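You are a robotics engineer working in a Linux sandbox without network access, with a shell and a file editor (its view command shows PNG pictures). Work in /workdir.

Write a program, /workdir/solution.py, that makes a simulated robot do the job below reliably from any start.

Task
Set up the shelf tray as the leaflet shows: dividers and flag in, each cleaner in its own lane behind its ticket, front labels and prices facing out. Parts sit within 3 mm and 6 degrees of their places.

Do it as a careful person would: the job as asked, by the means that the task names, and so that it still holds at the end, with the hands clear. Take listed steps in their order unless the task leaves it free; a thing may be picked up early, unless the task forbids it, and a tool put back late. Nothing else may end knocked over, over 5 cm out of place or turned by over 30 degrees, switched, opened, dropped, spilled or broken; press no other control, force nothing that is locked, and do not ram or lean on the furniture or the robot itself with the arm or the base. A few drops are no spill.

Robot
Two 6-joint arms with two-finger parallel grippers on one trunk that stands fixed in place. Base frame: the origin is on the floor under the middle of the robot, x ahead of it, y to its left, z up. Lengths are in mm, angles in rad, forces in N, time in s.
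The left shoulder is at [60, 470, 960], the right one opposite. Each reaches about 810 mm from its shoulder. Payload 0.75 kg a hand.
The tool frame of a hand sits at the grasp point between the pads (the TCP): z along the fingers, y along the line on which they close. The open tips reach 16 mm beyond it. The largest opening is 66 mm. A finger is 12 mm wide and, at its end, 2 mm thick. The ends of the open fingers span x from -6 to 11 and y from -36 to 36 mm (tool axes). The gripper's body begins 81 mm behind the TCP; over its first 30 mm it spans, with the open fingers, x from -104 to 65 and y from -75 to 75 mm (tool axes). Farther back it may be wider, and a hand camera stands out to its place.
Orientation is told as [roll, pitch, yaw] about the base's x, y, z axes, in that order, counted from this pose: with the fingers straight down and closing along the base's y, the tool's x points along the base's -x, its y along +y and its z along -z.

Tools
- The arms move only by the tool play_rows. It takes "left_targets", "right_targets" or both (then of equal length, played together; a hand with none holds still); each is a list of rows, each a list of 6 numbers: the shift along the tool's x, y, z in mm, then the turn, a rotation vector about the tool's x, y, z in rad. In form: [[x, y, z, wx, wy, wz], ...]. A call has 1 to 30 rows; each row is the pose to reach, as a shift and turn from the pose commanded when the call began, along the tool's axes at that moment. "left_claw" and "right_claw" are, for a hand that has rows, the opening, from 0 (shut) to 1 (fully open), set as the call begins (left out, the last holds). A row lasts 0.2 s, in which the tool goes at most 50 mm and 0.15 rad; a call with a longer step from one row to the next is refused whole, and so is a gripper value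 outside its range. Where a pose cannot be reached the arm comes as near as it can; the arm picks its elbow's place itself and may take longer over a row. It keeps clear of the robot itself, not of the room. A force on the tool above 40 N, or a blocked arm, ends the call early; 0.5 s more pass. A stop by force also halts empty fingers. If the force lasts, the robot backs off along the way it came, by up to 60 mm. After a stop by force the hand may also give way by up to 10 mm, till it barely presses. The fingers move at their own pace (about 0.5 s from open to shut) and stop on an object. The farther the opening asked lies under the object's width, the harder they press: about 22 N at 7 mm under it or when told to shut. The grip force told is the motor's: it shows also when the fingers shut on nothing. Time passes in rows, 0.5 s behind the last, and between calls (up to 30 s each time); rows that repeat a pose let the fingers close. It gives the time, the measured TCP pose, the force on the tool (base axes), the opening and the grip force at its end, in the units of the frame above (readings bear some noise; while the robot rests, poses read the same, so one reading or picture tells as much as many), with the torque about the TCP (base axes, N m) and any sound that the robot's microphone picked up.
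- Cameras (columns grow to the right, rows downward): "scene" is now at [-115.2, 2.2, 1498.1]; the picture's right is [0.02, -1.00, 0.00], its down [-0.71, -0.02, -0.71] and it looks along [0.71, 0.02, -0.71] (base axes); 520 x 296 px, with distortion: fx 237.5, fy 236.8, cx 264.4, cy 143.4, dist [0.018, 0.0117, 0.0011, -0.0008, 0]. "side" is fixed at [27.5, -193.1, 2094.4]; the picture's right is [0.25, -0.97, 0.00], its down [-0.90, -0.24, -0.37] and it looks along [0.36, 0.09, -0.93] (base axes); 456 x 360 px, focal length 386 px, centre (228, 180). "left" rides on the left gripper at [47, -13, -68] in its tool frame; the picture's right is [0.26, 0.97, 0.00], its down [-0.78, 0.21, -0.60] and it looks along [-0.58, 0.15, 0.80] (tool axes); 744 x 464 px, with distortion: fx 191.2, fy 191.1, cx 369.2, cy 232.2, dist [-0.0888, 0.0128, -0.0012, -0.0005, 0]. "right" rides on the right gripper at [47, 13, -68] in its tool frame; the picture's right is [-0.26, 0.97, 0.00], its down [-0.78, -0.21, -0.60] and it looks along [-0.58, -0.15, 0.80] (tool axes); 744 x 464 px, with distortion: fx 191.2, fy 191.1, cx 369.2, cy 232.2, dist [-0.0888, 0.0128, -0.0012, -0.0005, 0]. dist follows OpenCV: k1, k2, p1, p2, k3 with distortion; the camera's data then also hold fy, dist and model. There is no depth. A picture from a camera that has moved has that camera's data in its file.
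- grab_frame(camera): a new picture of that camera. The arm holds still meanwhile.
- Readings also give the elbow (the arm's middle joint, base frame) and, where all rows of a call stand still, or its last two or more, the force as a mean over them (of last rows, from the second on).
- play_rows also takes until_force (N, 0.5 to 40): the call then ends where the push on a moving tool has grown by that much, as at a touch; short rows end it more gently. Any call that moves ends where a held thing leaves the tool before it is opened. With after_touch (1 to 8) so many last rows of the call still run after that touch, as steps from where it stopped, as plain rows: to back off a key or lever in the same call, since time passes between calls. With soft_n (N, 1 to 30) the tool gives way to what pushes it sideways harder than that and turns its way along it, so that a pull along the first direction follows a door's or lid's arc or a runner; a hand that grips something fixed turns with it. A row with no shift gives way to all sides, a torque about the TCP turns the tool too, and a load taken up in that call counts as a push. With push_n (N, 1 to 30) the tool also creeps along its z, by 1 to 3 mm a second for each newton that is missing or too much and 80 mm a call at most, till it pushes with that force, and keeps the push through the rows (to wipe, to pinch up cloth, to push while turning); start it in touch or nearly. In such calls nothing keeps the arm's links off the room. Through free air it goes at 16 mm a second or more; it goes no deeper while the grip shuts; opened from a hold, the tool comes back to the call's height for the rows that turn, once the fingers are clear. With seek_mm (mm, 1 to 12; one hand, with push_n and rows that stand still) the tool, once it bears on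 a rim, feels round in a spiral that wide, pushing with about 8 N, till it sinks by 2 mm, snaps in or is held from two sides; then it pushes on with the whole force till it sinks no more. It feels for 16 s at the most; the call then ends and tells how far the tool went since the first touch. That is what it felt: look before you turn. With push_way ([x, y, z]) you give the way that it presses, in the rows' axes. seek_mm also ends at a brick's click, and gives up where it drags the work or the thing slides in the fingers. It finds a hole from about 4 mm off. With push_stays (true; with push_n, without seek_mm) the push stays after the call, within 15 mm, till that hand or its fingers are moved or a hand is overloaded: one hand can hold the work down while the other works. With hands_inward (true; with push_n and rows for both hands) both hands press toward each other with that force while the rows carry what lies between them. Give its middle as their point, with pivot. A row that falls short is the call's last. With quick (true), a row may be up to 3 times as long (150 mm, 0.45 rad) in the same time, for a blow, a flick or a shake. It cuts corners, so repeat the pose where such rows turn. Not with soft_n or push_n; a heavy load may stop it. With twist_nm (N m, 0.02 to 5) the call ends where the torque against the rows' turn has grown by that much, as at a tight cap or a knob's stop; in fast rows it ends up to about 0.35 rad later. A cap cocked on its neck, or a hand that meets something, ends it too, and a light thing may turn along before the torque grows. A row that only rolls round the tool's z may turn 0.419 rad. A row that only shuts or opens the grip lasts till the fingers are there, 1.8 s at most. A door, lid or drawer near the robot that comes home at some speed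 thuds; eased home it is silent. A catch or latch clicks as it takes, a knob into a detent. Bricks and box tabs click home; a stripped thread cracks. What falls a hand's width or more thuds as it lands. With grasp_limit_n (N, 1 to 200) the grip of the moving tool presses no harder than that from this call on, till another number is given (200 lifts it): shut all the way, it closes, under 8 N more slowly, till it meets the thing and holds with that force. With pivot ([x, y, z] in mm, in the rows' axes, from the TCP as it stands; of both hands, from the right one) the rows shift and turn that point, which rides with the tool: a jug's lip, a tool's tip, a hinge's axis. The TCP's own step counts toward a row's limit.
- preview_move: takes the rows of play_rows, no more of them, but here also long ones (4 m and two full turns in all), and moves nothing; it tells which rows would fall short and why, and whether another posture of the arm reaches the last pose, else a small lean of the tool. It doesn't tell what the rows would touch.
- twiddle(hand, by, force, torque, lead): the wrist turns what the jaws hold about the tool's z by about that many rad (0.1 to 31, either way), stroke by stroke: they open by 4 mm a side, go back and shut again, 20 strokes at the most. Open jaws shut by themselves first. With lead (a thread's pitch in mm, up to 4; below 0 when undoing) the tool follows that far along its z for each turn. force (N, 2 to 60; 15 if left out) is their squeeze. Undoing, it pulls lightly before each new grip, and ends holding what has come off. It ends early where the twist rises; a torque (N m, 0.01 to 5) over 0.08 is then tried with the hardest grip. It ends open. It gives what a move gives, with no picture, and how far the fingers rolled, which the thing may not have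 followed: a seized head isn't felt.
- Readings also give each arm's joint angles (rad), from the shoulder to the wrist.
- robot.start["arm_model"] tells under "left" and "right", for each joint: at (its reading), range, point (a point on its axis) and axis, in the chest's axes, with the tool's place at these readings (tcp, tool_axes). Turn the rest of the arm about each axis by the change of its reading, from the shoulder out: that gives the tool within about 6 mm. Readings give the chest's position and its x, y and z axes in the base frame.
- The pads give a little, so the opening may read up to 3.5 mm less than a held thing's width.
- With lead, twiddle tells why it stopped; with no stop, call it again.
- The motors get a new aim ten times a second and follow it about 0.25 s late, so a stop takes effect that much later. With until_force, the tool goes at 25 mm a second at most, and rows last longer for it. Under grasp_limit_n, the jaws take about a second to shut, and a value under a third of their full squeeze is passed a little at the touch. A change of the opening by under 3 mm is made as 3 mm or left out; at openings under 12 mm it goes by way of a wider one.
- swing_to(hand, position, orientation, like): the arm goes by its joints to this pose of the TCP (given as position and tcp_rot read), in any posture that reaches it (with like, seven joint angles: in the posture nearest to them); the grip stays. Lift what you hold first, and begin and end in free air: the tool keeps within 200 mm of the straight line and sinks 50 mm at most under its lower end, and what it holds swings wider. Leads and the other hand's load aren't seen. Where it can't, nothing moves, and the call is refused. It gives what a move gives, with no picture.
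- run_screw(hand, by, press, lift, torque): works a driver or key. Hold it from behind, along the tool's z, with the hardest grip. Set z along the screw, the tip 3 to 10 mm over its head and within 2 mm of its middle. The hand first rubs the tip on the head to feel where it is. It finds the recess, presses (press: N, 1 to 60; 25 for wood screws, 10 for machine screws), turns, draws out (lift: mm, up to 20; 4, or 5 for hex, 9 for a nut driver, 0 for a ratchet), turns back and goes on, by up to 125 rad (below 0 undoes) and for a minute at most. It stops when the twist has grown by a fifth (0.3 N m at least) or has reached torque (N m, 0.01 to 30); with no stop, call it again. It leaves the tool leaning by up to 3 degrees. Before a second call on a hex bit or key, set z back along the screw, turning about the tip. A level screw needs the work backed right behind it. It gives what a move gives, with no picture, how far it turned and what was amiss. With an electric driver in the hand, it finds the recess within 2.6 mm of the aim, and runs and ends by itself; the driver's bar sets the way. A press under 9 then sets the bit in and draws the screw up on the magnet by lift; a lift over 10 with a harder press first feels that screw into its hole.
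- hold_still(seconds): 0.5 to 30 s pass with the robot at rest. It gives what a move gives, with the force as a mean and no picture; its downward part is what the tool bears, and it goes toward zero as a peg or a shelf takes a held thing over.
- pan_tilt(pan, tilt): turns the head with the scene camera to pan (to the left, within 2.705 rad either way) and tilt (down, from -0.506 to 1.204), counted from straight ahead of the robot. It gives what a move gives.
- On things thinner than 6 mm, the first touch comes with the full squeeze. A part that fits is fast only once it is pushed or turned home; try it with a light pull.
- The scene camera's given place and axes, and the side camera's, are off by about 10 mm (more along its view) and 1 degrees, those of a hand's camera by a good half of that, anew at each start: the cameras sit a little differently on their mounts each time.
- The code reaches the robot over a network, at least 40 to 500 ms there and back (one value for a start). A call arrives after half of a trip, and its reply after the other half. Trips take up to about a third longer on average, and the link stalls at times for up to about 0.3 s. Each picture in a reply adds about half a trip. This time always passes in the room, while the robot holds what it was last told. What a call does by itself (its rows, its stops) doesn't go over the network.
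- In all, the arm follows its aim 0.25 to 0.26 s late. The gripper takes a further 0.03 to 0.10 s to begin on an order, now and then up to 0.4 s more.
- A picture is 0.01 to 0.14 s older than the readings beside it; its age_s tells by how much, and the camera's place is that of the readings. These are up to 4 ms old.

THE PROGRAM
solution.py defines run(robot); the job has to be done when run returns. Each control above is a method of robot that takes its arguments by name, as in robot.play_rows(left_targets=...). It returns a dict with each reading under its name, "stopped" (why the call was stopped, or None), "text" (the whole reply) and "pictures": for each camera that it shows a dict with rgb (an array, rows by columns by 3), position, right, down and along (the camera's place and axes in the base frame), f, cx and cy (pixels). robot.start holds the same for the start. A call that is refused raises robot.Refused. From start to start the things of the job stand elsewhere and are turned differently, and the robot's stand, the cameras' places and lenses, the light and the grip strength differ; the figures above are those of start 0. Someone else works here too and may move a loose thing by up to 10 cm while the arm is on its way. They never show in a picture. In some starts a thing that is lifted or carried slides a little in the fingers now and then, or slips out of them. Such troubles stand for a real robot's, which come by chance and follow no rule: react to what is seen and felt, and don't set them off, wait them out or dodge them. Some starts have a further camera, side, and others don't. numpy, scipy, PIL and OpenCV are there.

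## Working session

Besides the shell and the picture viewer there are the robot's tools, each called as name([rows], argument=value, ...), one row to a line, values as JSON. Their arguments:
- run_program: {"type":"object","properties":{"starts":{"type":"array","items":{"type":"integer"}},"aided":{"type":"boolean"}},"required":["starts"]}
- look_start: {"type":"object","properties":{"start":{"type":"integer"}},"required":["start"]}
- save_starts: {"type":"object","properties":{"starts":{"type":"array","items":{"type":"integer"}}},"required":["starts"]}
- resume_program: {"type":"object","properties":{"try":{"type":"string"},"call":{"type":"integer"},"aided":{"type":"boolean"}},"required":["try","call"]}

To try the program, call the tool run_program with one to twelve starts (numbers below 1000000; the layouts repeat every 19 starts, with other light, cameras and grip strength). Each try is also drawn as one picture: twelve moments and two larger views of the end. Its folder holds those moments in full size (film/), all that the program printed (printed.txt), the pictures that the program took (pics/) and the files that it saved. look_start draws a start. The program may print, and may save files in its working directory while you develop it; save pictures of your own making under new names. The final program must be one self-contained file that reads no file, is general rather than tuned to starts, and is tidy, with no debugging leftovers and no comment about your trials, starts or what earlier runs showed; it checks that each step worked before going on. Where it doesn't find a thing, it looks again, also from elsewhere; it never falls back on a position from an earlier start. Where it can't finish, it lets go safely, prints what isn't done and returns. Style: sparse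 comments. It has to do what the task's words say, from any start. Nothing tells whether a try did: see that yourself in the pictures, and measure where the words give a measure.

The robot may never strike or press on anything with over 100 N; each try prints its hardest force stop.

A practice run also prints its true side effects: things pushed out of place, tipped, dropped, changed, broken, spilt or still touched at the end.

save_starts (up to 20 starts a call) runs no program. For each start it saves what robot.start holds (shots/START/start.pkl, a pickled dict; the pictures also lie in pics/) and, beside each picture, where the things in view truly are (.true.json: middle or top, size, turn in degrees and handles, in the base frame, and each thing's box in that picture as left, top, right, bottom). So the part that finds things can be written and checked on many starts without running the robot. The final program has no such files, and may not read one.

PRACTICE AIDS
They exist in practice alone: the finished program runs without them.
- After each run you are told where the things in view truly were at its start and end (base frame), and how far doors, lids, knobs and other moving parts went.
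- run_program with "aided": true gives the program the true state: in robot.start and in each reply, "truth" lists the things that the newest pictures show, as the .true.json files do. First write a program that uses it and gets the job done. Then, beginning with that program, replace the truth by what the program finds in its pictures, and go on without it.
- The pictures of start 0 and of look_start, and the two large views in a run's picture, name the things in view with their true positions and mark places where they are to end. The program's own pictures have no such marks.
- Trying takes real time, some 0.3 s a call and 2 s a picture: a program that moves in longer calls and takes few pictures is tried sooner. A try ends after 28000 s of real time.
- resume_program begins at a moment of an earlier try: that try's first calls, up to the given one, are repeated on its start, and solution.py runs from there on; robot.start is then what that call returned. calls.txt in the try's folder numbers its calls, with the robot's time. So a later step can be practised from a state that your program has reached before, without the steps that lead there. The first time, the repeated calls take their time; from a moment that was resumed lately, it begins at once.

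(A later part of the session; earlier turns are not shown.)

```bash
cd /workdir && cat src/a_*.py src/b_*.py src/c_*.py
```

```text
"""Sets up the shelf tray: dividers, tickets, flag, then the back and the front row of cleaners.

All poses live in one Kalman filter, together with the errors of the arms and camera mounts. Pictures feed it
through edge fits of solid models; the free hand watches while the other one sets a thing down.
"""
import collections
import contextlib
import itertools

import cv2
import numpy as np
from scipy.ndimage import gaussian_filter, gaussian_filter1d, maximum_filter1d
from scipy.spatial import ConvexHull

rad = np.radians
UP = np.array([0., 0., 1.])
RNG = np.random.default_rng(1)


# ---------------------------------------------------------------- geometry

def rot(v):
    return cv2.Rodrigues(np.asarray(v, float))[0]


def rotvec(R):
    w = np.array([R[2, 1] - R[1, 2], R[0, 2] - R[2, 0], R[1, 0] - R[0, 1]]) / 2
    s, c = np.linalg.norm(w), (np.trace(R) - 1) / 2
    if s < 1e-6:
        return w if c > 0 else cv2.Rodrigues(np.ascontiguousarray(R))[0].ravel()
    return w * np.arctan2(s, c) / s


def turn(axis, angle):
    i, j = (axis + 1) % 3, (axis + 2) % 3
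    R = np.zeros(np.shape(angle) + (3, 3))
    R[..., axis, axis] = 1
    R[..., i, i] = R[..., j, j] = np.cos(angle)
    R[..., j, i] = np.sin(angle)
    R[..., i, j] = -np.sin(angle)
    return R


def frame(p=(0, 0, 0), R=np.eye(3)):
    T = np.zeros(np.broadcast_shapes(np.shape(p)[:-1], R.shape[:-2]) + (4, 4))
    T[..., :3, :3], T[..., :3, 3], T[..., 3, 3] = R, p, 1
    return T


def inv(T):
    return np.linalg.inv(T)


def put(T, P):
    P = np.asarray(P, float)
    return P @ np.swapaxes(T[..., :3, :3], -1, -2) + (T[..., :3, 3] if P.ndim == 1 else T[..., None, :3, 3])


def shifted(T, d):
    return frame(T[..., :3, 3] + d, T[..., :3, :3])


def step(x):
    return frame(x[:3], rot(x[3:]))


def unstep(T):
    return np.r_[T[:3, 3], rotvec(T[:3, :3])]


def adjoint(T):
    R = T[:3, :3]
    return np.block([[R, np.cross(T[:3, 3], R.T).T], [np.zeros((3, 3)), R]])


def norm(v):
    return np.linalg.norm(v, axis=-1)


def unit(v):
    return v / np.maximum(norm(v), 1e-12)[..., None]


def wrap(a):
    return (a + np.pi) % (2 * np.pi) - np.pi


def heading(T):
    return np.arctan2(T[1, 0] - T[0, 1], T[0, 0] + T[1, 1])


def lean(T):
    return np.arccos(np.clip(T[2, 2], -1, 1))


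def upright(x, y, z, yaw=0.):
    return frame((x, y, z), turn(2, yaw))


def spread(mm, deg):
    return np.r_[np.broadcast_to(mm, 3), rad(np.broadcast_to(deg, 3))]


# ---------------------------------------------------------------- arm kinematics

SHOULDER = {'left': np.array([60., 470, 960]), 'right': np.array([60., -470, 960])}
AXES = (2, 1, 1, 2, 1, 2)
LINKS = np.array([[0, 0, 0], [59.55, 0, 300], [0, 0, 300], [0, 0, 0], [0, 0, 0], [0, 0, 199.8]])
Q_LOW, Q_HIGH = np.array([-2.6, -1.5, .40, -2.7, -1.75, -2.95]), np.array([2.6, 1.15, 2.8, 2.7, 2.12, 2.95])
DOWN = np.diag([-1., 1, -1])


def chain(side, q):
    """Frames at the six joints, then the tool."""
    T, out = frame(SHOULDER[side]), []
    for k, (axis, link) in enumerate(zip(AXES, LINKS)):
        T = T @ frame(R=turn(axis, q[..., k]))
        out.append(T)
        T = T @ frame(link)
    return out + [T]


def joints(side, T, bow):
    """Joint angles for tool poses, with the wrist bent down (bow 1) or up (bow -1); NaN beyond reach."""
    w = T[..., :3, 3] - T[..., :3, 2] * LINKS[5, 2] - SHOULDER[side]
    upper, fore, crank = norm(LINKS[1]), LINKS[2, 2], np.arctan2(LINKS[1, 0], LINKS[1, 2])
    c = (norm(w) ** 2 - upper ** 2 - fore ** 2) / (2 * upper * fore)
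    bend = np.arccos(np.where(np.abs(c) <= 1, c, np.nan))
    yaw = np.arctan2(w[..., 1], w[..., 0])
    rise = np.arctan2(norm(w[..., :2]), w[..., 2]) - np.arctan2(fore * np.sin(bend), upper + fore * np.cos(bend))
    M = turn(1, -rise - bend) @ turn(2, -yaw) @ T[..., :3, :3]
    return np.stack([yaw, rise - crank, bend + crank, np.arctan2(bow * M[..., 1, 2], bow * M[..., 0, 2]),
                     bow * np.arccos(np.clip(M[..., 2, 2], -1, 1)), np.arctan2(bow * M[..., 2, 1], -bow * M[..., 2, 0])], -1)


def slack(q, straight=.2):
    """Distance to the nearest joint limit or to a nearly straight wrist; negative beyond."""
    return np.nan_to_num(np.minimum(np.minimum(q - Q_LOW, Q_HIGH - q).min(-1), np.abs(q[..., 4]) - straight), nan=-1)


def attitude(azimuth, tilt, roll=0.):
    return turn(2, azimuth) @ turn(1, -tilt) @ DOWN @ turn(2, roll)


# ---------------------------------------------------------------- solids

class Shape:
    """Union of convex pieces, each given as (corner points, colour)."""

    def __init__(self, pieces):
        self.hulls = [np.asarray(p, float) for p, _ in pieces]
        self.corners = np.vstack(self.hulls)
        self.colours = np.array([c for _, c in pieces], float)
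        self.low, self.high = self.corners.min(0), self.corners.max(0)
        self.middle, self.radius = (self.low + self.high) / 2, norm(self.high - self.low) / 2
        self.pieces, ends, faces, owner, first = [], [], [], [], 0
        for n, (points, _) in enumerate(pieces):
            hull = ConvexHull(points)
            E = hull.equations
            i, k = np.nonzero(hull.neighbors > np.arange(len(E))[:, None])
            j = hull.neighbors[i, k]
            bent = (E[i, :3] * E[j, :3]).sum(1) < 1 - 1e-7
            i, j, k = i[bent], j[bent], k[bent]
            ends.append(first + np.c_[hull.simplices[i, (k + 1) % 3], hull.simplices[i, (k + 2) % 3]])
            faces.append(np.stack([E[i], E[j]], 1))
            owner.append(np.full(len(i), n))
            self.pieces.append((np.unique(E.round(5), axis=0), hull.min_bound, hull.max_bound))
            first += len(points)
        self.ends, self.faces, self.owner = np.vstack(ends), np.vstack(faces), np.concatenate(owner)

    def outline(self, eye):
        """Edges on the outline of a piece as seen from eye, with their outward directions."""
        front = self.faces[..., :3] @ eye + self.faces[..., 3] > 0
        k = np.flatnonzero(front[:, 0] != front[:, 1])
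        A, B = self.corners[self.ends[k, 0]], self.corners[self.ends[k, 1]]
        out = unit(np.cross(A - eye, B - A))
        return k, A, B, out * np.sign((out * self.faces[k, :, :3].sum(1)).sum(1))[:, None]

    def cast(self, eye, rays):
        """Distance to the first hit of each ray, and the piece that it hits."""
        depth, hit = np.full(len(rays), np.inf), np.full(len(rays), -1)
        slope = 1 / np.where(np.abs(rays) < 1e-9, 1e-9, rays)

        def through(low, high, i):
            a, b = (low - eye) * slope[i], (high - eye) * slope[i]
            return i[np.maximum(a, b).min(1) > np.maximum(np.minimum(a, b).max(1), 0)]

        near = through(self.low, self.high, np.arange(len(rays)))
        for n, (planes, low, high) in enumerate(self.pieces if len(near) else ()):
            i = through(low, high, near)
            if len(i):
                along = rays[i] @ planes[:, :3].T
                t = -(planes[:, :3] @ eye + planes[:, 3]) / np.where(along == 0, 1e-12, along)
                enter = np.where(along < 0, t, 0).max(1)
                ok = (enter < np.where(along >= 0, t, np.inf).min(1)) & (enter < depth[i])
                depth[i[ok]], hit[i[ok]] = enter[ok], n
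        return depth, hit

    def distance(self, P, most):
        """Lower bound on the distance of each point, capped at most."""
        d = np.full(len(P), float(most))
        near = np.flatnonzero(((P > self.low - most) & (P < self.high + most)).all(1))
        Q = P[near]
        for planes, low, high in self.pieces if len(near) else ():
            boxed = norm(np.maximum(np.maximum(low - Q, Q - high), 0))
            i = np.flatnonzero(boxed < most)
            inside = (Q[i] @ planes[:, :3].T + planes[:, 3]).max(1)
            d[near[i]] = np.minimum(d[near[i]], np.where(boxed[i] > 0, np.maximum(inside, boxed[i]), inside))
        return d

    def skin(self, pitch):
        """Points spread over the surface."""
        found = []
        for V in self.hulls:
            for a, b, c in V[ConvexHull(V).simplices]:
                m = int(max(norm(a - b), norm(b - c), norm(c - a)) / pitch * 2) + 1
                s, t = np.triu_indices(m + 1)
                found.append(a + np.outer(s, b - a) / m + np.outer(m - t, c - a) / m)
        P = np.vstack(found)
        P = P[np.argsort(-norm(P - self.middle))]
        return P[np.unique(np.floor(P / pitch), axis=0, return_index=True)[1]]


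def box(x, y, z, colour):
    return np.array(list(itertools.product(x, y, z)), float), colour


def ring(z, depth, width, y, power, n=32):
    a = np.arange(n) * 2 * np.pi / n
    c, s = np.cos(a), np.sin(a)
    r = (np.abs(c) ** power + np.abs(s) ** power) ** (-1 / power)
    return np.c_[depth * r * c, y + width * r * s, np.full(n, z)]


def loft(rows, colour):
    rings = [ring(*row) for row in rows]
    return [(np.vstack(pair), colour) for pair in zip(rings, rings[1:])]


def surface(rows, angle, z):
    """Points of a loft at some bearings and heights."""
    depth, width, y, power = (np.interp(z, [row[0] for row in rows], [row[k] for row in rows]) for k in (1, 2, 3, 4))
    c, s = np.cos(angle), np.sin(angle)
    r = (np.abs(c) ** power + np.abs(s) ** power) ** (-1 / power)
    return np.stack(np.broadcast_arrays(depth * r * c, y + width * r * s, z), -1)


def sticker(rows, side, y, z, colour):
    """A label on the front (side -1) or the back (side 1) of a loft."""
    Y, Z = (a.ravel() for a in np.meshgrid(np.linspace(*y, 7), z))
    depth, width, mid, power = (np.interp(Z, [row[0] for row in rows], [row[k] for row in rows]) for k in (1, 2, 3, 4))
    X = max(row[1] for row in rows if row[0] > z[0] - 12) * (1 - np.abs((Y - mid) / width) ** power) ** (1 / power)
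    return np.c_[side * (X + .3), Y, Z], colour


# ---------------------------------------------------------------- the things (x ahead, y left, origin under the middle)

TABLE_Z = 876.
TABLE, GREY, PALE, SLATE, SHADE = (65, 72, 82), (120, 125, 128), (185, 188, 190), (80, 90, 102), (30, 33, 38)
WHITE, BLACK, CARD, TAN, UNSEEN = (145, 147, 146), (36, 36, 38), (135, 100, 70), (142, 126, 100), (np.nan,) * 3
SLOTS, LANES = (79.2, 7.2, -95.), (121.3, 43.2, -43.7, -129.)
POCKET_X, SOCKET_X, FLOOR_Z, FRONT_Z, BACK_Z, SOCKET_Z = -80.6, 82., 12., 28., 40., 47.7
DIVIDER_SEATS, TICKET_SEATS = [(-50, y) for y in (-118, -158, -198)], [(x, y) for x in (-60, -105) for y in (10, -61)]


def tray_pieces():
    pieces = [box((-90.6, 90.6), (-167.1, 167.1), (3.5, FLOOR_Z), GREY),
              box((-74, -61.8), (-161.6, 161.6), (FLOOR_Z, FRONT_Z + .3), SLATE),
              box((62.6, 74.2), (-161.6, 161.6), (FLOOR_Z, BACK_Z), SLATE),
              box((SOCKET_X - 5.8, SOCKET_X + 5.8), (-9.4, 9.4), (FLOOR_Z, SOCKET_Z), SLATE),
              box((SOCKET_X - 3, SOCKET_X + 2.2), (-6.6, 6.6), (40, SOCKET_Z + .1), SHADE)]
    for s in (-1, 1):
        pieces += [box((-74.3, 74.3), (161.6 * s, 165.4 * s), (FLOOR_Z, 56.8), GREY),
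                   box((-74.3, 74.3), (161.6 * s, 165.4 * s), (56.8, 57), PALE)]
    for y in LANES:
        pieces += [box((-85.5, -74), (y - 32.9, y + 32.9), (FLOOR_Z, FRONT_Z - .4), SLATE),
                   box((POCKET_X - 2.7, POCKET_X + 2.5), (y - 30.5, y + 30.5), (20, FRONT_Z - .3), SHADE)]
    for y in SLOTS:
        pieces += [box((-71.5, -61.7), (y - 2.7, y + 2.7), (FLOOR_Z, FRONT_Z + .4), SHADE),
                   box((62.5, 70.5), (y - 2.7, y + 2.7), (FLOOR_Z, BACK_Z + .1), SHADE)]
    return pieces


def holder_pieces():
    return ([box((-123.6, 25), (-218, 46.4), (0, 8), BLACK), box((-5, 5), (-9.5, 9.5), (8, 41), BLACK)]
            + [box((x - 73.3, x + 73.3), (y - 4.2, y + 4.2), (8, 25.5), BLACK) for x, y in DIVIDER_SEATS]
            + [box((x - 4.2, x + 4.2), (y - 33, y + 33), (8, 24.5), BLACK) for x, y in TICKET_SEATS])


def carton_pieces():
    return ([box((-89.7, 89.7), (-174.7, 174.7), (0, 4), (85, 62, 45))]
            + [box((s * 89.7, s * 87), (-174.7, 174.7), (0, 36), CARD) for s in (-1, 1)]
            + [box((-89.7, 89.7), (s * 174.7, s * 172), (0, 36), CARD) for s in (-1, 1)])


def divider_pieces():
    rims = [((-71, 71), (64.8, 65)), ((-71, -70.8), (0, 64.8)), ((70.8, 71), (0, 64.8))]
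    return [box((-70.8, 70.8), (-2, 2), (0, 64.8), WHITE)] + [box(x, (-2, 2), z, PALE) for x, z in rims]


def ticket_pieces(colour):
    return [box((-2, 2), (-30, 30), (0, 50), colour), box((-2.2, -2), (-27.2, 27.2), (20.7, 45.4), (170, 170, 165))]


def flag_pieces():
    return [box((-3, 3), (-6.3, 6.3), (0, 179), (175, 177, 176)), box((-2, 2), (-44, 44), (179, 235), (190, 40, 35))]


def spout(ends):
    """A cone between two rings, each given as height, y, radius and its tilt toward -y."""
    return np.vstack([ring(0, r, r, 0, 2, 16) @ turn(0, rad(tilt)).T + (0, y, z) for z, y, r, tilt in ends]), TAN


def bottle_pieces(kind):
    rows, (low, high, wide, narrow, y) = kind['rows'], kind['cap']
    body, cap, label = kind['colours']
    pieces = loft(rows, body) + loft([(low, wide, wide, y, 2), (high, narrow, narrow, y, 2)], cap)
    return pieces + [sticker(rows, side, *place, label) for side, place in zip((-1, 1), kind['labels'])] + kind['more']


# rows: height, half depth, half width, y of the middle, squareness; cap: from, to, radii, y; places: back, front
CLEANERS = {
    'toilet cleaner': dict(
        rows=[(0, 13.3, 27.4, 0, 3.3), (5, 18.1, 31.1, 0, 3.2), (40, 18.2, 32.8, -.1, 3.7), (86.3, 16.3, 32.8, 1.2, 3.5),
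              (94.6, 16.8, 29.7, 4.4, 3), (115.5, 14.3, 18.2, 16.7, 2.5), (128.1, 12.1, 11.9, 17.8, 2.1)],
        cap=(128.8, 139.4, 12.4, 11.6, 16.5), labels=[((-15.2, 27.8), (11.9, 94)), ((-14.9, 27.4), (12.5, 91))],
        colours=[(28, 55, 59), TAN, (76, 102, 80)], places=(21, -34),
        more=[spout([(139.4, 16.5, 9.8, 0), (147.1, 11.5, 6.9, 35)]), spout([(147.1, 11.5, 4.4, 35), (156, 5.3, 3.4, 35)])]),
    'bathroom cleaner': dict(
        rows=[(0, 12, 22.7, 0, 3.4), (5, 16.3, 27, 0, 3.2), (20, 16.6, 26.8, 0, 2.9), (68.7, 16.3, 24.3, 0, 3),
              (120.1, 16.5, 26.5, 0, 3.4), (140.7, 16.5, 27.1, 0, 2.9), (148.1, 15.2, 21.5, 0, 2.4), (153.5, 11.6, 11.6, 0, 2)],
        cap=(154.2, 178.8, 13.2, 11.7, 0), labels=[((-19.1, 19.3), (29.9, 119.2)), ((-18.4, 19.4), (31.1, 117.2))],
        colours=[(185, 125, 18), (78, 50, 42), (145, 162, 80)], places=(20.5, -34.5), more=[]),
    'floor cleaner': dict(
        rows=[(0, 14.8, 32.6, 0, 4.2), (6, 20.1, 37.9, 0, 4), (20, 21.5, 43, -.2, 4.1), (139.2, 21.2, 42.8, -.1, 4.3),
              (153.5, 19.8, 36.4, 2.7, 3.5), (161.3, 16.8, 26.1, 4.3, 2.4), (165.6, 12, 12.6, 3.7, 2.1)],
        cap=(166.4, 185.9, 11.8, 11, 3.7), labels=[((-12.2, 36), (22.7, 124.1)), ((-11.7, 35.2), (25.1, 122.2))],
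        colours=[(155, 146, 188), (70, 105, 38), (165, 162, 135)], places=(24, -33), more=[]),
    'bleach': dict(
        rows=[(z, r, r, 0, 2) for z, r in ((0, 18.9), (3, 23.4), (9, 25.7), (69.9, 26.1), (74, 25.3), (80.4, 22.3), (84.2, 21.1),
                                           (99.6, 25.7), (116.5, 24.6), (125.3, 20.7), (132.2, 15.4), (137.2, 9.7))],
        cap=(137.9, 151.9, 11, 10.5, 0), labels=[], colours=[(125, 168, 145), (38, 38, 42), None], places=(30.5, -30),
        more=loft([(z, 26.3, 26.3, 0, 2) for z in (18.2, 62.3)], (160, 157, 145)))}
# Label artwork: half of the bearings that it spans, heights, ground colour, marks (bearings, heights, colour)
PRINT = {
    'toilet cleaner': (60, (12, 92), (11, 40, 46), [
        (132, 206, 10, 93, (62, 85, 64)), (144, 198, 68, 87, (102, 107, 90)), (142, 198, 34, 50, (33, 53, 44)),
        (132, 206, 22, 33, (57, 46, 34)), (336, 406, 11, 91, (70, 87, 70)), (345, 397, 22, 40, (108, 107, 109))]),
    'bathroom cleaner': (33, (34, 116), (130, 137, 66), [
        (158, 203, 91, 112, (188, 164, 85)), (145, 214, 67, 82, (102, 102, 51)), (152, 208, 41, 48, (110, 112, 56)),
        (338, 384, 109, 114, (109, 109, 58)), (330, 392, 43, 62, (159, 157, 151)), (328, 392, 33, 41, (110, 111, 54))]),
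    'floor cleaner': (50, (26, 122), (148, 138, 160), [
        (136, 196, 24, 124, (155, 148, 128)), (144, 188, 97, 119, (119, 107, 102)), (152, 180, 55, 80, (101, 115, 66)),
        (199, 221, 46, 118, (75, 70, 80)), (320, 344, 46, 118, (75, 70, 80)), (346, 404, 25, 122, (148, 141, 125))]),
    'bleach': (90, (19, 61), (148, 142, 132), [
        (0, 360, 20, 21.5, (70, 75, 62)), (0, 360, 57.5, 59, (70, 75, 62)), (136, 224, 44.5, 50.5, (80, 87, 72)),
        (151, 208, 32, 38, (120, 103, 76)), (165, 194, 24.5, 27.5, (100, 104, 90)), (274, 307, 24, 54, (126, 123, 112)),
        (318, 352, 36, 45, (98, 101, 91)), (368, 421, 27, 52, (152, 148, 152)), (372, 414, 33, 48, (88, 87, 90)),
        (72, 128, 24, 42, (129, 126, 116)), (75, 125, 48, 52, (96, 99, 87))])}
TICKETS = {'teal': (20, 85, 90), 'yellow': (215, 160, 25), 'purple': (135, 100, 195), 'green': (110, 185, 130)}


def finger_pieces(s):
    def section(z, x, y):
        return box(x, (y[0] * s, y[1] * s), (z,), None)[0]

    tip = [section(16, (-1.2, 8.2), (0, 2)), section(-27, (17.1,), (3.4, 19.8)), section(-47, (-23.7,), (6.1, 20))]
    root = [section(-25, (-12, 16.8), (5, 19)), section(-41, (-17, 22), (6.5, 32)),
            section(-53, (-24, 22), (6.5, 33)), section(-76, (-20, 22), (7, 28))]
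    return [(np.vstack(tip), BLACK), (np.vstack(root), UNSEEN)]


def hand_pieces():
    return [box((-30, 30), (-75, 75), (-111, -78), UNSEEN), box((-104, -20), (-25, 25), (-135, -81), UNSEEN),
            box((20, 65), (-30, 30), (-111, -81), UNSEEN), box((35, 60), (-26, 26), (-81, -60), UNSEEN),
            box((-32, 32), (-35, 35), (-200, -111), UNSEEN)]
```

```bash
cd /workdir && cat src/d_*.py src/e_*.py src/f_*.py
```

```text
# ---------------------------------------------------------------- filter

class Belief:
    """Joint covariance of the small errors of all nodes."""

    def __init__(self):
        self.P, self.nodes = np.zeros((0, 0)), []

    def add(self, node, sd):
        n = len(self.P)
        self.P = np.pad(self.P, (0, len(sd)))
        self.P[n:, n:] = np.diag(np.square(sd))
        self.nodes.append(node)
        return slice(n, len(self.P))

    def save(self):
        return [node.state for node in self.nodes]

    def load(self, states, change=None):
        for node, state in zip(self.nodes, states):
            node.state = state
            if change is not None:
                node.nudge(change[node.part])

    def absorb(self, J, H, b):
        """Takes in a measurement of J x with information H and gradient b."""
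        G = self.P @ J.T @ inv(np.eye(len(J)) + H @ J @ self.P @ J.T)
        self.load(self.save(), G @ b)
        self.P = self.P - G @ H @ J @ self.P
        self.P = (self.P + self.P.T) / 2


class Node:
    """A frame with an uncertain pose on its parent."""

    def __init__(self, belief, parent, T, sd):
        self.belief, self.parent, self.state, self.jumps = belief, parent, T, 0
        self.part = belief.add(self, sd) if belief else None

    def pose(self):
        return self.parent.pose() @ self.state if self.parent else self.state

    def jacobian(self):
        J = self.parent.jacobian() if self.parent else np.zeros((6, len(self.belief.P)))
        J[:, self.part] += adjoint(self.pose())
        return J

    def against(self, other):
        """Jacobian of this node's pose relative to another, in its own axes."""
        return adjoint(inv(self.pose())) @ (self.jacobian() - (other.jacobian() if other else 0))

    def doubt(self, other):
        J = self.against(other)
        return J @ self.belief.P @ J.T

    def nudge(self, x):
        self.state = self.state @ step(x)

    def loosen(self, sd, axes=np.eye(4)):
        A = adjoint(axes) * sd
        self.belief.P[self.part, self.part] += A @ A.T

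    def reset(self, parent, T, sd=0, axes=np.eye(4)):
        self.parent, self.state = parent, T
        self.belief.P[self.part] = self.belief.P[:, self.part] = 0
        self.loosen(sd, axes)

    def pass_to(self, parent):
        A = np.eye(len(self.belief.P))
        A[self.part] = self.against(parent)
        self.belief.P = A @ self.belief.P @ A.T
        self.state, self.parent = (inv(parent.pose()) if parent else np.eye(4)) @ self.pose(), parent

    def pin(self, T, sd, axes=np.eye(4)):
        """Takes in that the pose on the parent is T, to within sd."""
        H = np.diag(1 / np.square(sd))
        self.belief.absorb(adjoint(inv(axes)) @ self.against(self.parent), H, H @ unstep(inv(self.state @ axes) @ T @ axes))


class Body(Node):
    def __init__(self, belief, name, shape, parent=None, T=np.eye(4), sd=np.zeros(6)):
        super().__init__(belief, parent, T, sd)
        self.name, self.shape = name, shape

    @property
    def need(self):
        """The share of its outline that has to show in a picture; less for things of little contrast."""
        return {'holder': .4, 'carton': .4, 'toilet cleaner': .4, 'flag': .35, 'teal ticket': .3}.get(self.name, .5)


# ---------------------------------------------------------------- pictures

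OPPONENT = np.array([[.33, .34, .33], [.8, -.8, 0], [.4, .4, -.8]], np.float32).T
SWELL = .25
Match = collections.namedtuple('Match', 'quality step information middle blur')


def tone(rgb):
    """Log brightness and two chromaticities."""
    v = rgb @ OPPONENT
    level = v[..., :1] + 14
    return np.concatenate([np.log(level), v[..., 1:] / level], -1)


def apart(seen, wanted, light=.42):
    width = .075 + .22 * norm(wanted[..., 1:])
    return (seen - wanted) / np.stack(np.broadcast_arrays(light, width, width), -1)


def unlike(seen, wanted):
    """Distance from a wanted tone, with room for shade."""
    return norm(apart(seen, wanted, np.where(seen[..., 0] < wanted[..., 0], .55, .4)))


def told_pose(picture):
    U, _, V = np.linalg.svd(np.array([picture['right'], picture['down'], picture['along']], float).T)
    return frame(picture['position'], U @ V)


class Shot:
    def __init__(self, picture, camera, things):
        rgb = cv2.GaussianBlur(np.asarray(picture['rgb'], np.float32), (0, 0), .6)
        few = rgb[::4, ::4].reshape(-1, 3)
        level = few.mean(1)
        pale = few[(level >= np.percentile(level, 70)) & (np.ptp(few, axis=1) < .3 * level) & (few.max(1) < 250)]
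        self.rgb = rgb * (130 / np.median(pale if len(pale) > 200 else few + 1, 0)).astype(np.float32)
        self.camera, self.things, self.hands = camera, things, []
        self.f = np.array([picture['f'], picture.get('fy', picture['f'])], float)
        self.centre = np.array([picture['cx'], picture['cy']], float)
        self.dist = np.array(picture.get('dist', np.zeros(5)), float)
        self.size = np.array(rgb.shape[1::-1])

    @property
    def bodies(self):
        return self.hands + self.things

    def pixel(self, P, T=None):
        C = put(inv(self.camera.pose() if T is None else T), P)
        z = np.maximum(C[..., 2], 1e-3)
        x, y = np.clip(C[..., 0] / z, -5, 5), np.clip(C[..., 1] / z, -5, 5)
        r = x * x + y * y
        k1, k2, p1, p2, k3 = self.dist
        d = 1 + r * (k1 + r * (k2 + r * k3))
        uv = np.stack([x * d + 2 * p1 * x * y + p2 * (r + 2 * x * x), y * d + p1 * (r + 2 * y * y) + 2 * p2 * x * y], -1)
        return np.where(((C[..., 2] > 5) & (r < 16))[..., None], uv * self.f + self.centre, -1e3)

    def inside(self, uv, margin=4):
        return ((uv > margin) & (uv < self.size - 1 - margin)).all(-1)

    def read(self, uv, image=None):
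        uv = uv.astype(np.float32)
        return cv2.remap(self.rgb if image is None else image, uv[..., 0], uv[..., 1], cv2.INTER_LINEAR,
                         borderMode=cv2.BORDER_REPLICATE)

    def blind(self):
        """The pixels that the hands cover."""
        mask = np.zeros(self.size[::-1], np.uint8)
        for uv in (self.pixel(put(body.pose(), P)) for body in self.hands for P in body.shape.hulls):
            if (uv[:, 0] > -999).sum() > 2:
                cv2.fillConvexPoly(mask, cv2.convexHull(uv[uv[:, 0] > -999].astype(np.int32)), 1)
        return mask

    def cast(self, P):
        """What the rays through the points P meet first: depth, index of the body, colour."""
        eye = self.camera.pose()[:3, 3]
        rays = unit(P - eye)
        depth, hit, colour = np.full(len(P), np.inf), np.full(len(P), -1), np.tile(np.array(TABLE, float), (len(P), 1))
        for n, body in enumerate(self.bodies):
            T = body.pose()
            t, piece = body.shape.cast(put(inv(T), eye), rays @ T[:3, :3])
            first = t < depth
            depth[first], hit[first], colour[first] = t[first], n, body.shape.colours[piece[first]]
        return depth, hit, colour


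class Outline:
    """Points on the visible outlines of some bodies, with what is expected on either side."""

    def __init__(self, shot, bodies, pitch, most=500):
        eye, parts = shot.camera.pose()[:3, 3], []
        for body in bodies:
            T = body.pose()
            local = put(inv(T), eye)
            k, A, B, out = body.shape.outline(local)
            run = np.r_[0, np.cumsum(norm(unit(A - local) - unit(B - local)) * shot.f[0] / pitch)]
            at = np.arange(.5, run[-1])
            i = np.searchsorted(run, at) - 1
            t = ((at - run[i]) / (run[i + 1] - run[i]))[:, None]
            parts.append((put(T, A[i] + t * (B - A)[i]), out[i] @ T[:3, :3].T, body.shape.colours[body.shape.owner[k[i]]],
                          np.full(len(i), shot.bodies.index(body)), k[i], t))
        self.P, self.out, self.colour, self.body, self.edge, self.t = map(np.concatenate, zip(*parts))
        self.uv = shot.pixel(self.P)
        self.keep(shot.inside(self.uv) & np.isfinite(self.colour[:, 0]))
        J = np.stack([shot.pixel(self.P + .01 * e) - self.uv for e in np.eye(3)], -1) * 100
        along = unit(np.einsum('nij,nj->ni', J, np.cross(self.P - eye, self.out)))
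        self.normal = along[:, ::-1] * [-1, 1]
        self.normal *= np.sign(np.einsum('ni,nij,nj->n', self.normal, J, self.out))[:, None]
        self.gain = np.einsum('ni,nij->nj', self.normal, J)
        aside = self.out * (1.3 / np.maximum(norm(self.gain), .05))[:, None]
        depth, hit, colour = (a.reshape(3, len(aside), *a.shape[1:])
                              for a in shot.cast(np.vstack([self.P - aside, self.P + aside, self.P + 3 * aside])))
        same = (hit == self.body) & (colour == self.colour).all(2)
        front = depth < norm(self.P - eye) - 5 * norm(aside) - 1
        covered = front[1] | front[2] & (hit[2] != self.body) | np.isnan(colour[1, :, 0])
        self.contrast, self.open = apart(tone(np.nan_to_num(colour[1])), tone(self.colour)), hit[1] < 0
        self.keep(same[0] & ~same[1] & ~covered)
        self.keep(np.unique(np.linspace(0, len(self.P) - 1, min(most, len(self.P))).astype(int)))

    def keep(self, which):
        self.__dict__ = {name: value[which] for name, value in self.__dict__.items()}

    def rows(self, T):
        """Outward shift of each point, in pixels, for a small step of the frame T."""
        g = self.gain @ T[:3, :3]
        return np.hstack([g, np.cross(put(inv(T), self.P), g)])

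    def evidence(self, shot, reach):
        """Offsets across the outline; edge strength at each, and how well the colours there agree."""
        d = np.arange(-reach, reach + .25, .5)
        line = self.uv[:, None] + d[:, None] * self.normal[:, None]
        side = (self.normal[:, ::-1] * [-1.3, 1.3])[:, None]
        profile = (shot.read(line) + shot.read(line + side) + shot.read(line - side)) / 3
        strength = 2 * norm(gaussian_filter1d(profile @ OPPONENT, 1.3, axis=1, order=1))
        seen, wanted = np.pad(tone(profile), ((0, 0), (3, 3), (0, 0)), 'edge'), tone(self.colour)[:, None].astype(np.float32)
        D, E = unlike(seen, wanted), apart(seen, wanted)
        agree = (unit(E[:, 6:] - E[:, :-6]) * unit(self.contrast)[:, None]).sum(2)
        sure = np.clip(1.6 * norm(self.contrast) - .4, 0, 1)[:, None]
        gate = .6 * (1 - sure) + sure * np.clip(.2 + agree, 0, 1)
        gate = np.maximum(gate, self.open[:, None] * np.clip(.35 + .7 * (D[:, 6:] - D[:, :-6]), 0, 1))
        return d, strength, np.exp(-D[:, :-6] ** 2 / 6) * gate

    def match(self, shot, width):
        """Offset of the likeliest edge near each point, and the trust in it."""
        d, G, gate = self.evidence(shot, 2 * width + 3)
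        worth = np.tanh(G / 6) ** 2 * gate
        peak = (G[:, 1:-1] >= G[:, :-2]) & (G[:, 1:-1] > G[:, 2:])
        score = (worth * G ** .3 * np.exp(-.5 * (d / (1.5 * width + .5)) ** 2))[:, 1:-1] * peak
        i, k = np.arange(len(G)), score.argmax(1) + 1
        a, b, c = G[i, k - 1], G[i, k], G[i, k + 1]
        return d[k] + .5 * np.clip(.5 * (a - c) / np.minimum(a - 2 * b + c, -1e-6), -1, 1), worth[i, k] * peak[i, k - 1]


def sweep(d, S, J, tries=1200):
    """Cross-entropy search for the x, standard normal beforehand, that maximises the mean of S_i(J_i x)."""
    mean, L, best = np.zeros(J.shape[1]), np.eye(J.shape[1]), np.zeros(J.shape[1])
    rows = np.arange(len(S)) * S.shape[1]
    for _ in range(8):
        w = max(np.sqrt(((J @ L) ** 2).sum(1).mean()) / 2.5, 1.2)
        wide = gaussian_filter1d(maximum_filter1d(S, int(w) * 2 + 1, axis=1), w * .7, axis=1)
        wide[:, 0] = wide[:, -1] = wide.mean(1)
        X = mean + RNG.standard_normal((tries, len(mean))) @ L.T
        X[0] = best
        k = np.clip(((X @ J.T).astype(np.float32) - d[0]) * 2 + .5, 0, len(d) - 1).astype(np.int32)
        top = X[np.argsort(.003 * (X ** 2).sum(1) - wide.ravel()[k + rows].mean(1))[:tries // 25]]
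        best, mean, L = top[0], top.mean(0), np.linalg.cholesky(1.3 * np.cov(top.T) + .03 * L @ L.T)
        if w == 1.2:
            break
    return mean


def settle(shot, node, bodies, before, G, L):
    """One descent from the present belief; None if too little is in view."""
    x, scale, blurs = np.zeros(6), 1., []
    for stage in ('sweep', 'sweep', 1.5, 1., .7):
        node.belief.load(before, G @ x)
        if stage == 'sweep' and blurs and blurs[0] < 3:
            continue
        outline = Outline(shot, bodies, 3, 260 if stage == 'sweep' else 600)
        if len(outline.P) < 14:
            return None
        A, gain = outline.rows(node.pose()) @ L, norm(outline.gain)
        if stage == 'sweep':
            blurs.append(np.percentile(norm(A), 90) * scale)
            if blurs[-1] > 1.2:
                d, strength, gate = outline.evidence(shot, min(70, int(3 * blurs[-1]) + 4))
                x = x + scale * sweep(d, np.tanh(strength / 8) * gate, A * scale)
            scale = min(.35, 4 / blurs[-1] * scale)
            continue
        r, trust = outline.match(shot, stage)
        A, e = np.c_[A, SWELL * np.hypot(1, gain)], np.zeros(7)  # the last unknown is a swelling of the whole outline
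        for _ in range(3):
            w = trust / (1 + ((r - A @ e) / (.6 * stage)) ** 2) ** 2 / (.5 + (.35 * gain) ** 2)
            H = (A.T * w) @ A
            e = np.linalg.solve(H + np.eye(7), A.T @ (w * r) - np.r_[x, 0])
        x, r = x + e[:6], r - A @ e
    H = H[:6, :6] - np.outer(H[:6, 6], H[:6, 6]) / (H[6, 6] + 1)
    expected = np.clip(norm(outline.contrast) - .4, .15, 1)
    met = np.minimum(1, 1.6 * trust) * (np.abs(r) < 1 + .2 * gain)
    return Match((expected * met).sum() / (expected.sum() + 2) * (x @ x < 45), x, H,
                 put(inv(node.pose()), outline.P.mean(0)), blurs[0])


def examine(shot, node, bodies):
    """The best of a few descents, and the measurement that it amounts to."""
    belief, found = node.belief, []
    before, J = belief.save(), node.against(shot.camera)
    L = np.linalg.cholesky(J @ belief.P @ J.T + np.diag(spread(.01, .005) ** 2))
    for _ in range(4):
        new = settle(shot, node, bodies, before, belief.P @ J.T @ inv(L).T, L)
        if new is None:
            break
        again = found and norm(new.step - best.step) < .5
        found.append(new)
        best = max(found, key=lambda match: match.quality - .003 * match.step @ match.step)
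        if again or new.blur < 3 or best.quality > .8:
            break
    belief.load(before)
    if not found:
        return None, None
    floor = inv(L) @ adjoint(frame(best.middle)) * spread(.25, .12)
    soften = inv(np.eye(6) + best.information @ floor @ floor.T)
    return best.quality, (inv(L) @ J, soften @ best.information, soften @ (best.information + np.eye(6)) @ best.step)


def fit(shot, node, bodies, need, jump=None):
    """Fits the outlines of bodies by moving node. Returns how well they match; None if they are out of view.

    The filter takes the result in only if the match is as good as needed. With jump, the spread of a sudden slip
    and its axes, such a slip is assumed if it explains the picture clearly better.
    """
    belief = node.belief
    quality, measurement = examine(shot, node, bodies)
    if jump and quality is not None and quality < .8:
        calm = belief.P.copy()
        node.loosen(*jump)
        rival = examine(shot, node, bodies)
        if (rival[0] or 0) > max(need, quality + .09):
            (quality, measurement), node.jumps = rival, node.jumps + 1
        else:
            belief.P = calm
    if quality and quality >= need:
        belief.absorb(*measurement)
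    return quality


# ---------------------------------------------------------------- search

def probes(root, bodies, toward, pitch):
    """Points of some bodies that face a direction, in the root's axes, and their colours."""
    poses = [inv(root.pose()) @ body.pose() for body in bodies]
    P = np.vstack([put(T, body.shape.corners) for T, body in zip(poses, bodies)])
    eye, across = P.mean(0) + 3000 * unit(toward), np.linalg.svd(toward[None])[2][1:]
    flat = (P - P.mean(0)) @ across.T
    u, v = np.meshgrid(*(np.arange(a + pitch / 2, b, pitch) for a, b in zip(flat.min(0), flat.max(0))))
    rays = unit(P.mean(0) + np.c_[u.ravel(), v.ravel()] @ across - eye)
    depth, colour = np.full(len(rays), np.inf), np.full((len(rays), 3), np.nan)
    for T, body in zip(poses, bodies):
        t, piece = body.shape.cast(put(inv(T), eye), rays @ T[:3, :3])
        first = t < depth
        depth[first], colour[first] = t[first], body.shape.colours[piece[first]]
    seen = np.isfinite(colour[:, 0])
    return eye + rays[seen] * depth[seen, None], colour[seen]


def search(shots, groups, middle, reach, yaws, cell, count):
    """Upright poses at which groups of (points, colour, rival colour, weight) look more like colour than rival."""
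    pad = int(max(norm(points[:, :2]).max() for points, *_ in groups) / cell) + 2
    nx, ny = (int(2 * r / cell) + 1 for r in reach)
    x, y = (m - r + cell * np.arange(-pad, n + pad) for m, r, n in zip(middle, reach, (nx, ny)))
    total, layers, masks = np.zeros((len(yaws), nx, ny), np.float32), {}, [shot.blind() for shot in shots]
    for points, colour, rival, weight in groups:
        wanted, votes = tone(np.array([colour, rival], np.float32)), {}
        for point in points:
            level = round(point[2] / 6) * 6
            if level not in layers:
                P = np.stack(np.broadcast_arrays(x[:, None], y, middle[2] + level), -1).reshape(-1, 3)
                pixels = [shot.pixel(P).reshape(len(x), len(y), 2) for shot in shots]
                layers[level] = [(tone(shot.read(uv)), shot.inside(uv, 0) & (shot.read(uv, mask) == 0))
                                 for shot, uv, mask in zip(shots, pixels, masks)]
            if level not in votes:
                votes[level] = sum(free * (np.exp(-unlike(seen, wanted[0]) ** 2 / 2) - np.exp(-unlike(seen, wanted[1]) ** 2 / 2))
                                   for seen, free in layers[level]).astype(np.float32) * (weight / len(points) / len(shots))
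            for layer, (i, j) in zip(total, pad + np.rint((turn(2, yaws) @ point)[:, :2] / cell).astype(int)):
                layer += votes[level][i:i + nx, j:j + ny]
    best, found = total.max(0), []
    for _ in range(count):
        i, j = np.unravel_index(best.argmax(), best.shape)
        found.append((best[i, j], upright(x[i + pad], y[j + pad], middle[2], yaws[total[:, i, j].argmax()])))
        best[np.hypot(x[pad:-pad, None] - x[i + pad], y[pad:-pad] - y[j + pad]) < 30] = -9
    return found


def by_colour(points, colours, most=40):
    groups = []
    for colour in np.unique(colours, axis=0):
        P = points[(colours == colour).all(1)]
        groups.append((P[RNG.permutation(len(P))[:most]], colour, TABLE, np.sqrt(len(P))))
    return [(P, colour, rival, weight / sum(g[3] for g in groups)) for P, colour, rival, weight in groups]


def read_label(shot, bottle):
    """Evidence that a bottle is truly turned by 0, 2, 4 ... 358 degrees more than believed, from its print."""
    half, (low, high), ground, marks = PRINT[bottle.name]
    A, Z = np.meshgrid(np.arange(0, 360, 2.), np.arange(low, high, 1.5))
    wanted = np.tile(np.float32(ground), A.shape + (1,))
    for a, b, bottom, top, colour in marks:
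        wanted[((A - a) % 360 <= b - a) & (Z >= bottom) & (Z < top)] = colour
    T, rows = bottle.pose(), CLEANERS[bottle.name]['rows']
    P, beside = (put(T, surface(rows, rad(A + d), Z).reshape(-1, 3)) for d in (0, 2))
    sight = shot.camera.pose()[:3, 3] - P
    face = (unit(np.cross(beside - P, T[:3, 2])) * unit(sight)).sum(1)
    seen = np.flatnonzero((face > .25) & shot.inside(shot.pixel(P)) & (np.abs((A.ravel() + 90) % 180 - 90) <= half))
    w = np.zeros(len(P))
    if len(seen):
        seen = seen[shot.cast(P[seen])[0] > norm(sight[seen]) - 6]
        w[seen] = 1.5 * norm(beside - P)[seen] * face[seen] * (shot.f[0] / norm(sight[seen])) ** 2
    if w.sum() < 60:
        return np.zeros(180)
    blur = max(1., norm(sight[seen]).mean() / shot.f[0] * .6 / np.sqrt(face[seen].mean()))
    w = w.reshape(A.shape + (1,))

    def smooth(image, across, along):
        return gaussian_filter(image, (across, along, 0), mode=('nearest', 'wrap', 'nearest'))

    def detail(image):
        rest = (image - smooth(image * w, 10, 20) / cover) * (1, 1.5, 1.5) * np.sqrt(w)
        return rest.ravel() / np.sqrt((rest ** 2).sum() + 1e-4 * w.sum())

    cover, wanted = smooth(w, 10, 20) + 1e-9, tone(smooth(wanted, blur, 1.5 * blur))
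    pictures = np.array([detail(tone(shot.read(shot.pixel(P + dz * T[:3, 2]).reshape(A.shape + (2,))))) for dz in range(-4, 5)])
    match = np.zeros(180)
    for k in range(180) if half == 90 else (0, 90):
        match[k] = (pictures @ detail(np.roll(wanted, k, 1))).max()
    return -min(w.sum() / 25, 30) * np.log(1 - np.clip(match, 0, .9) ** 2)
```

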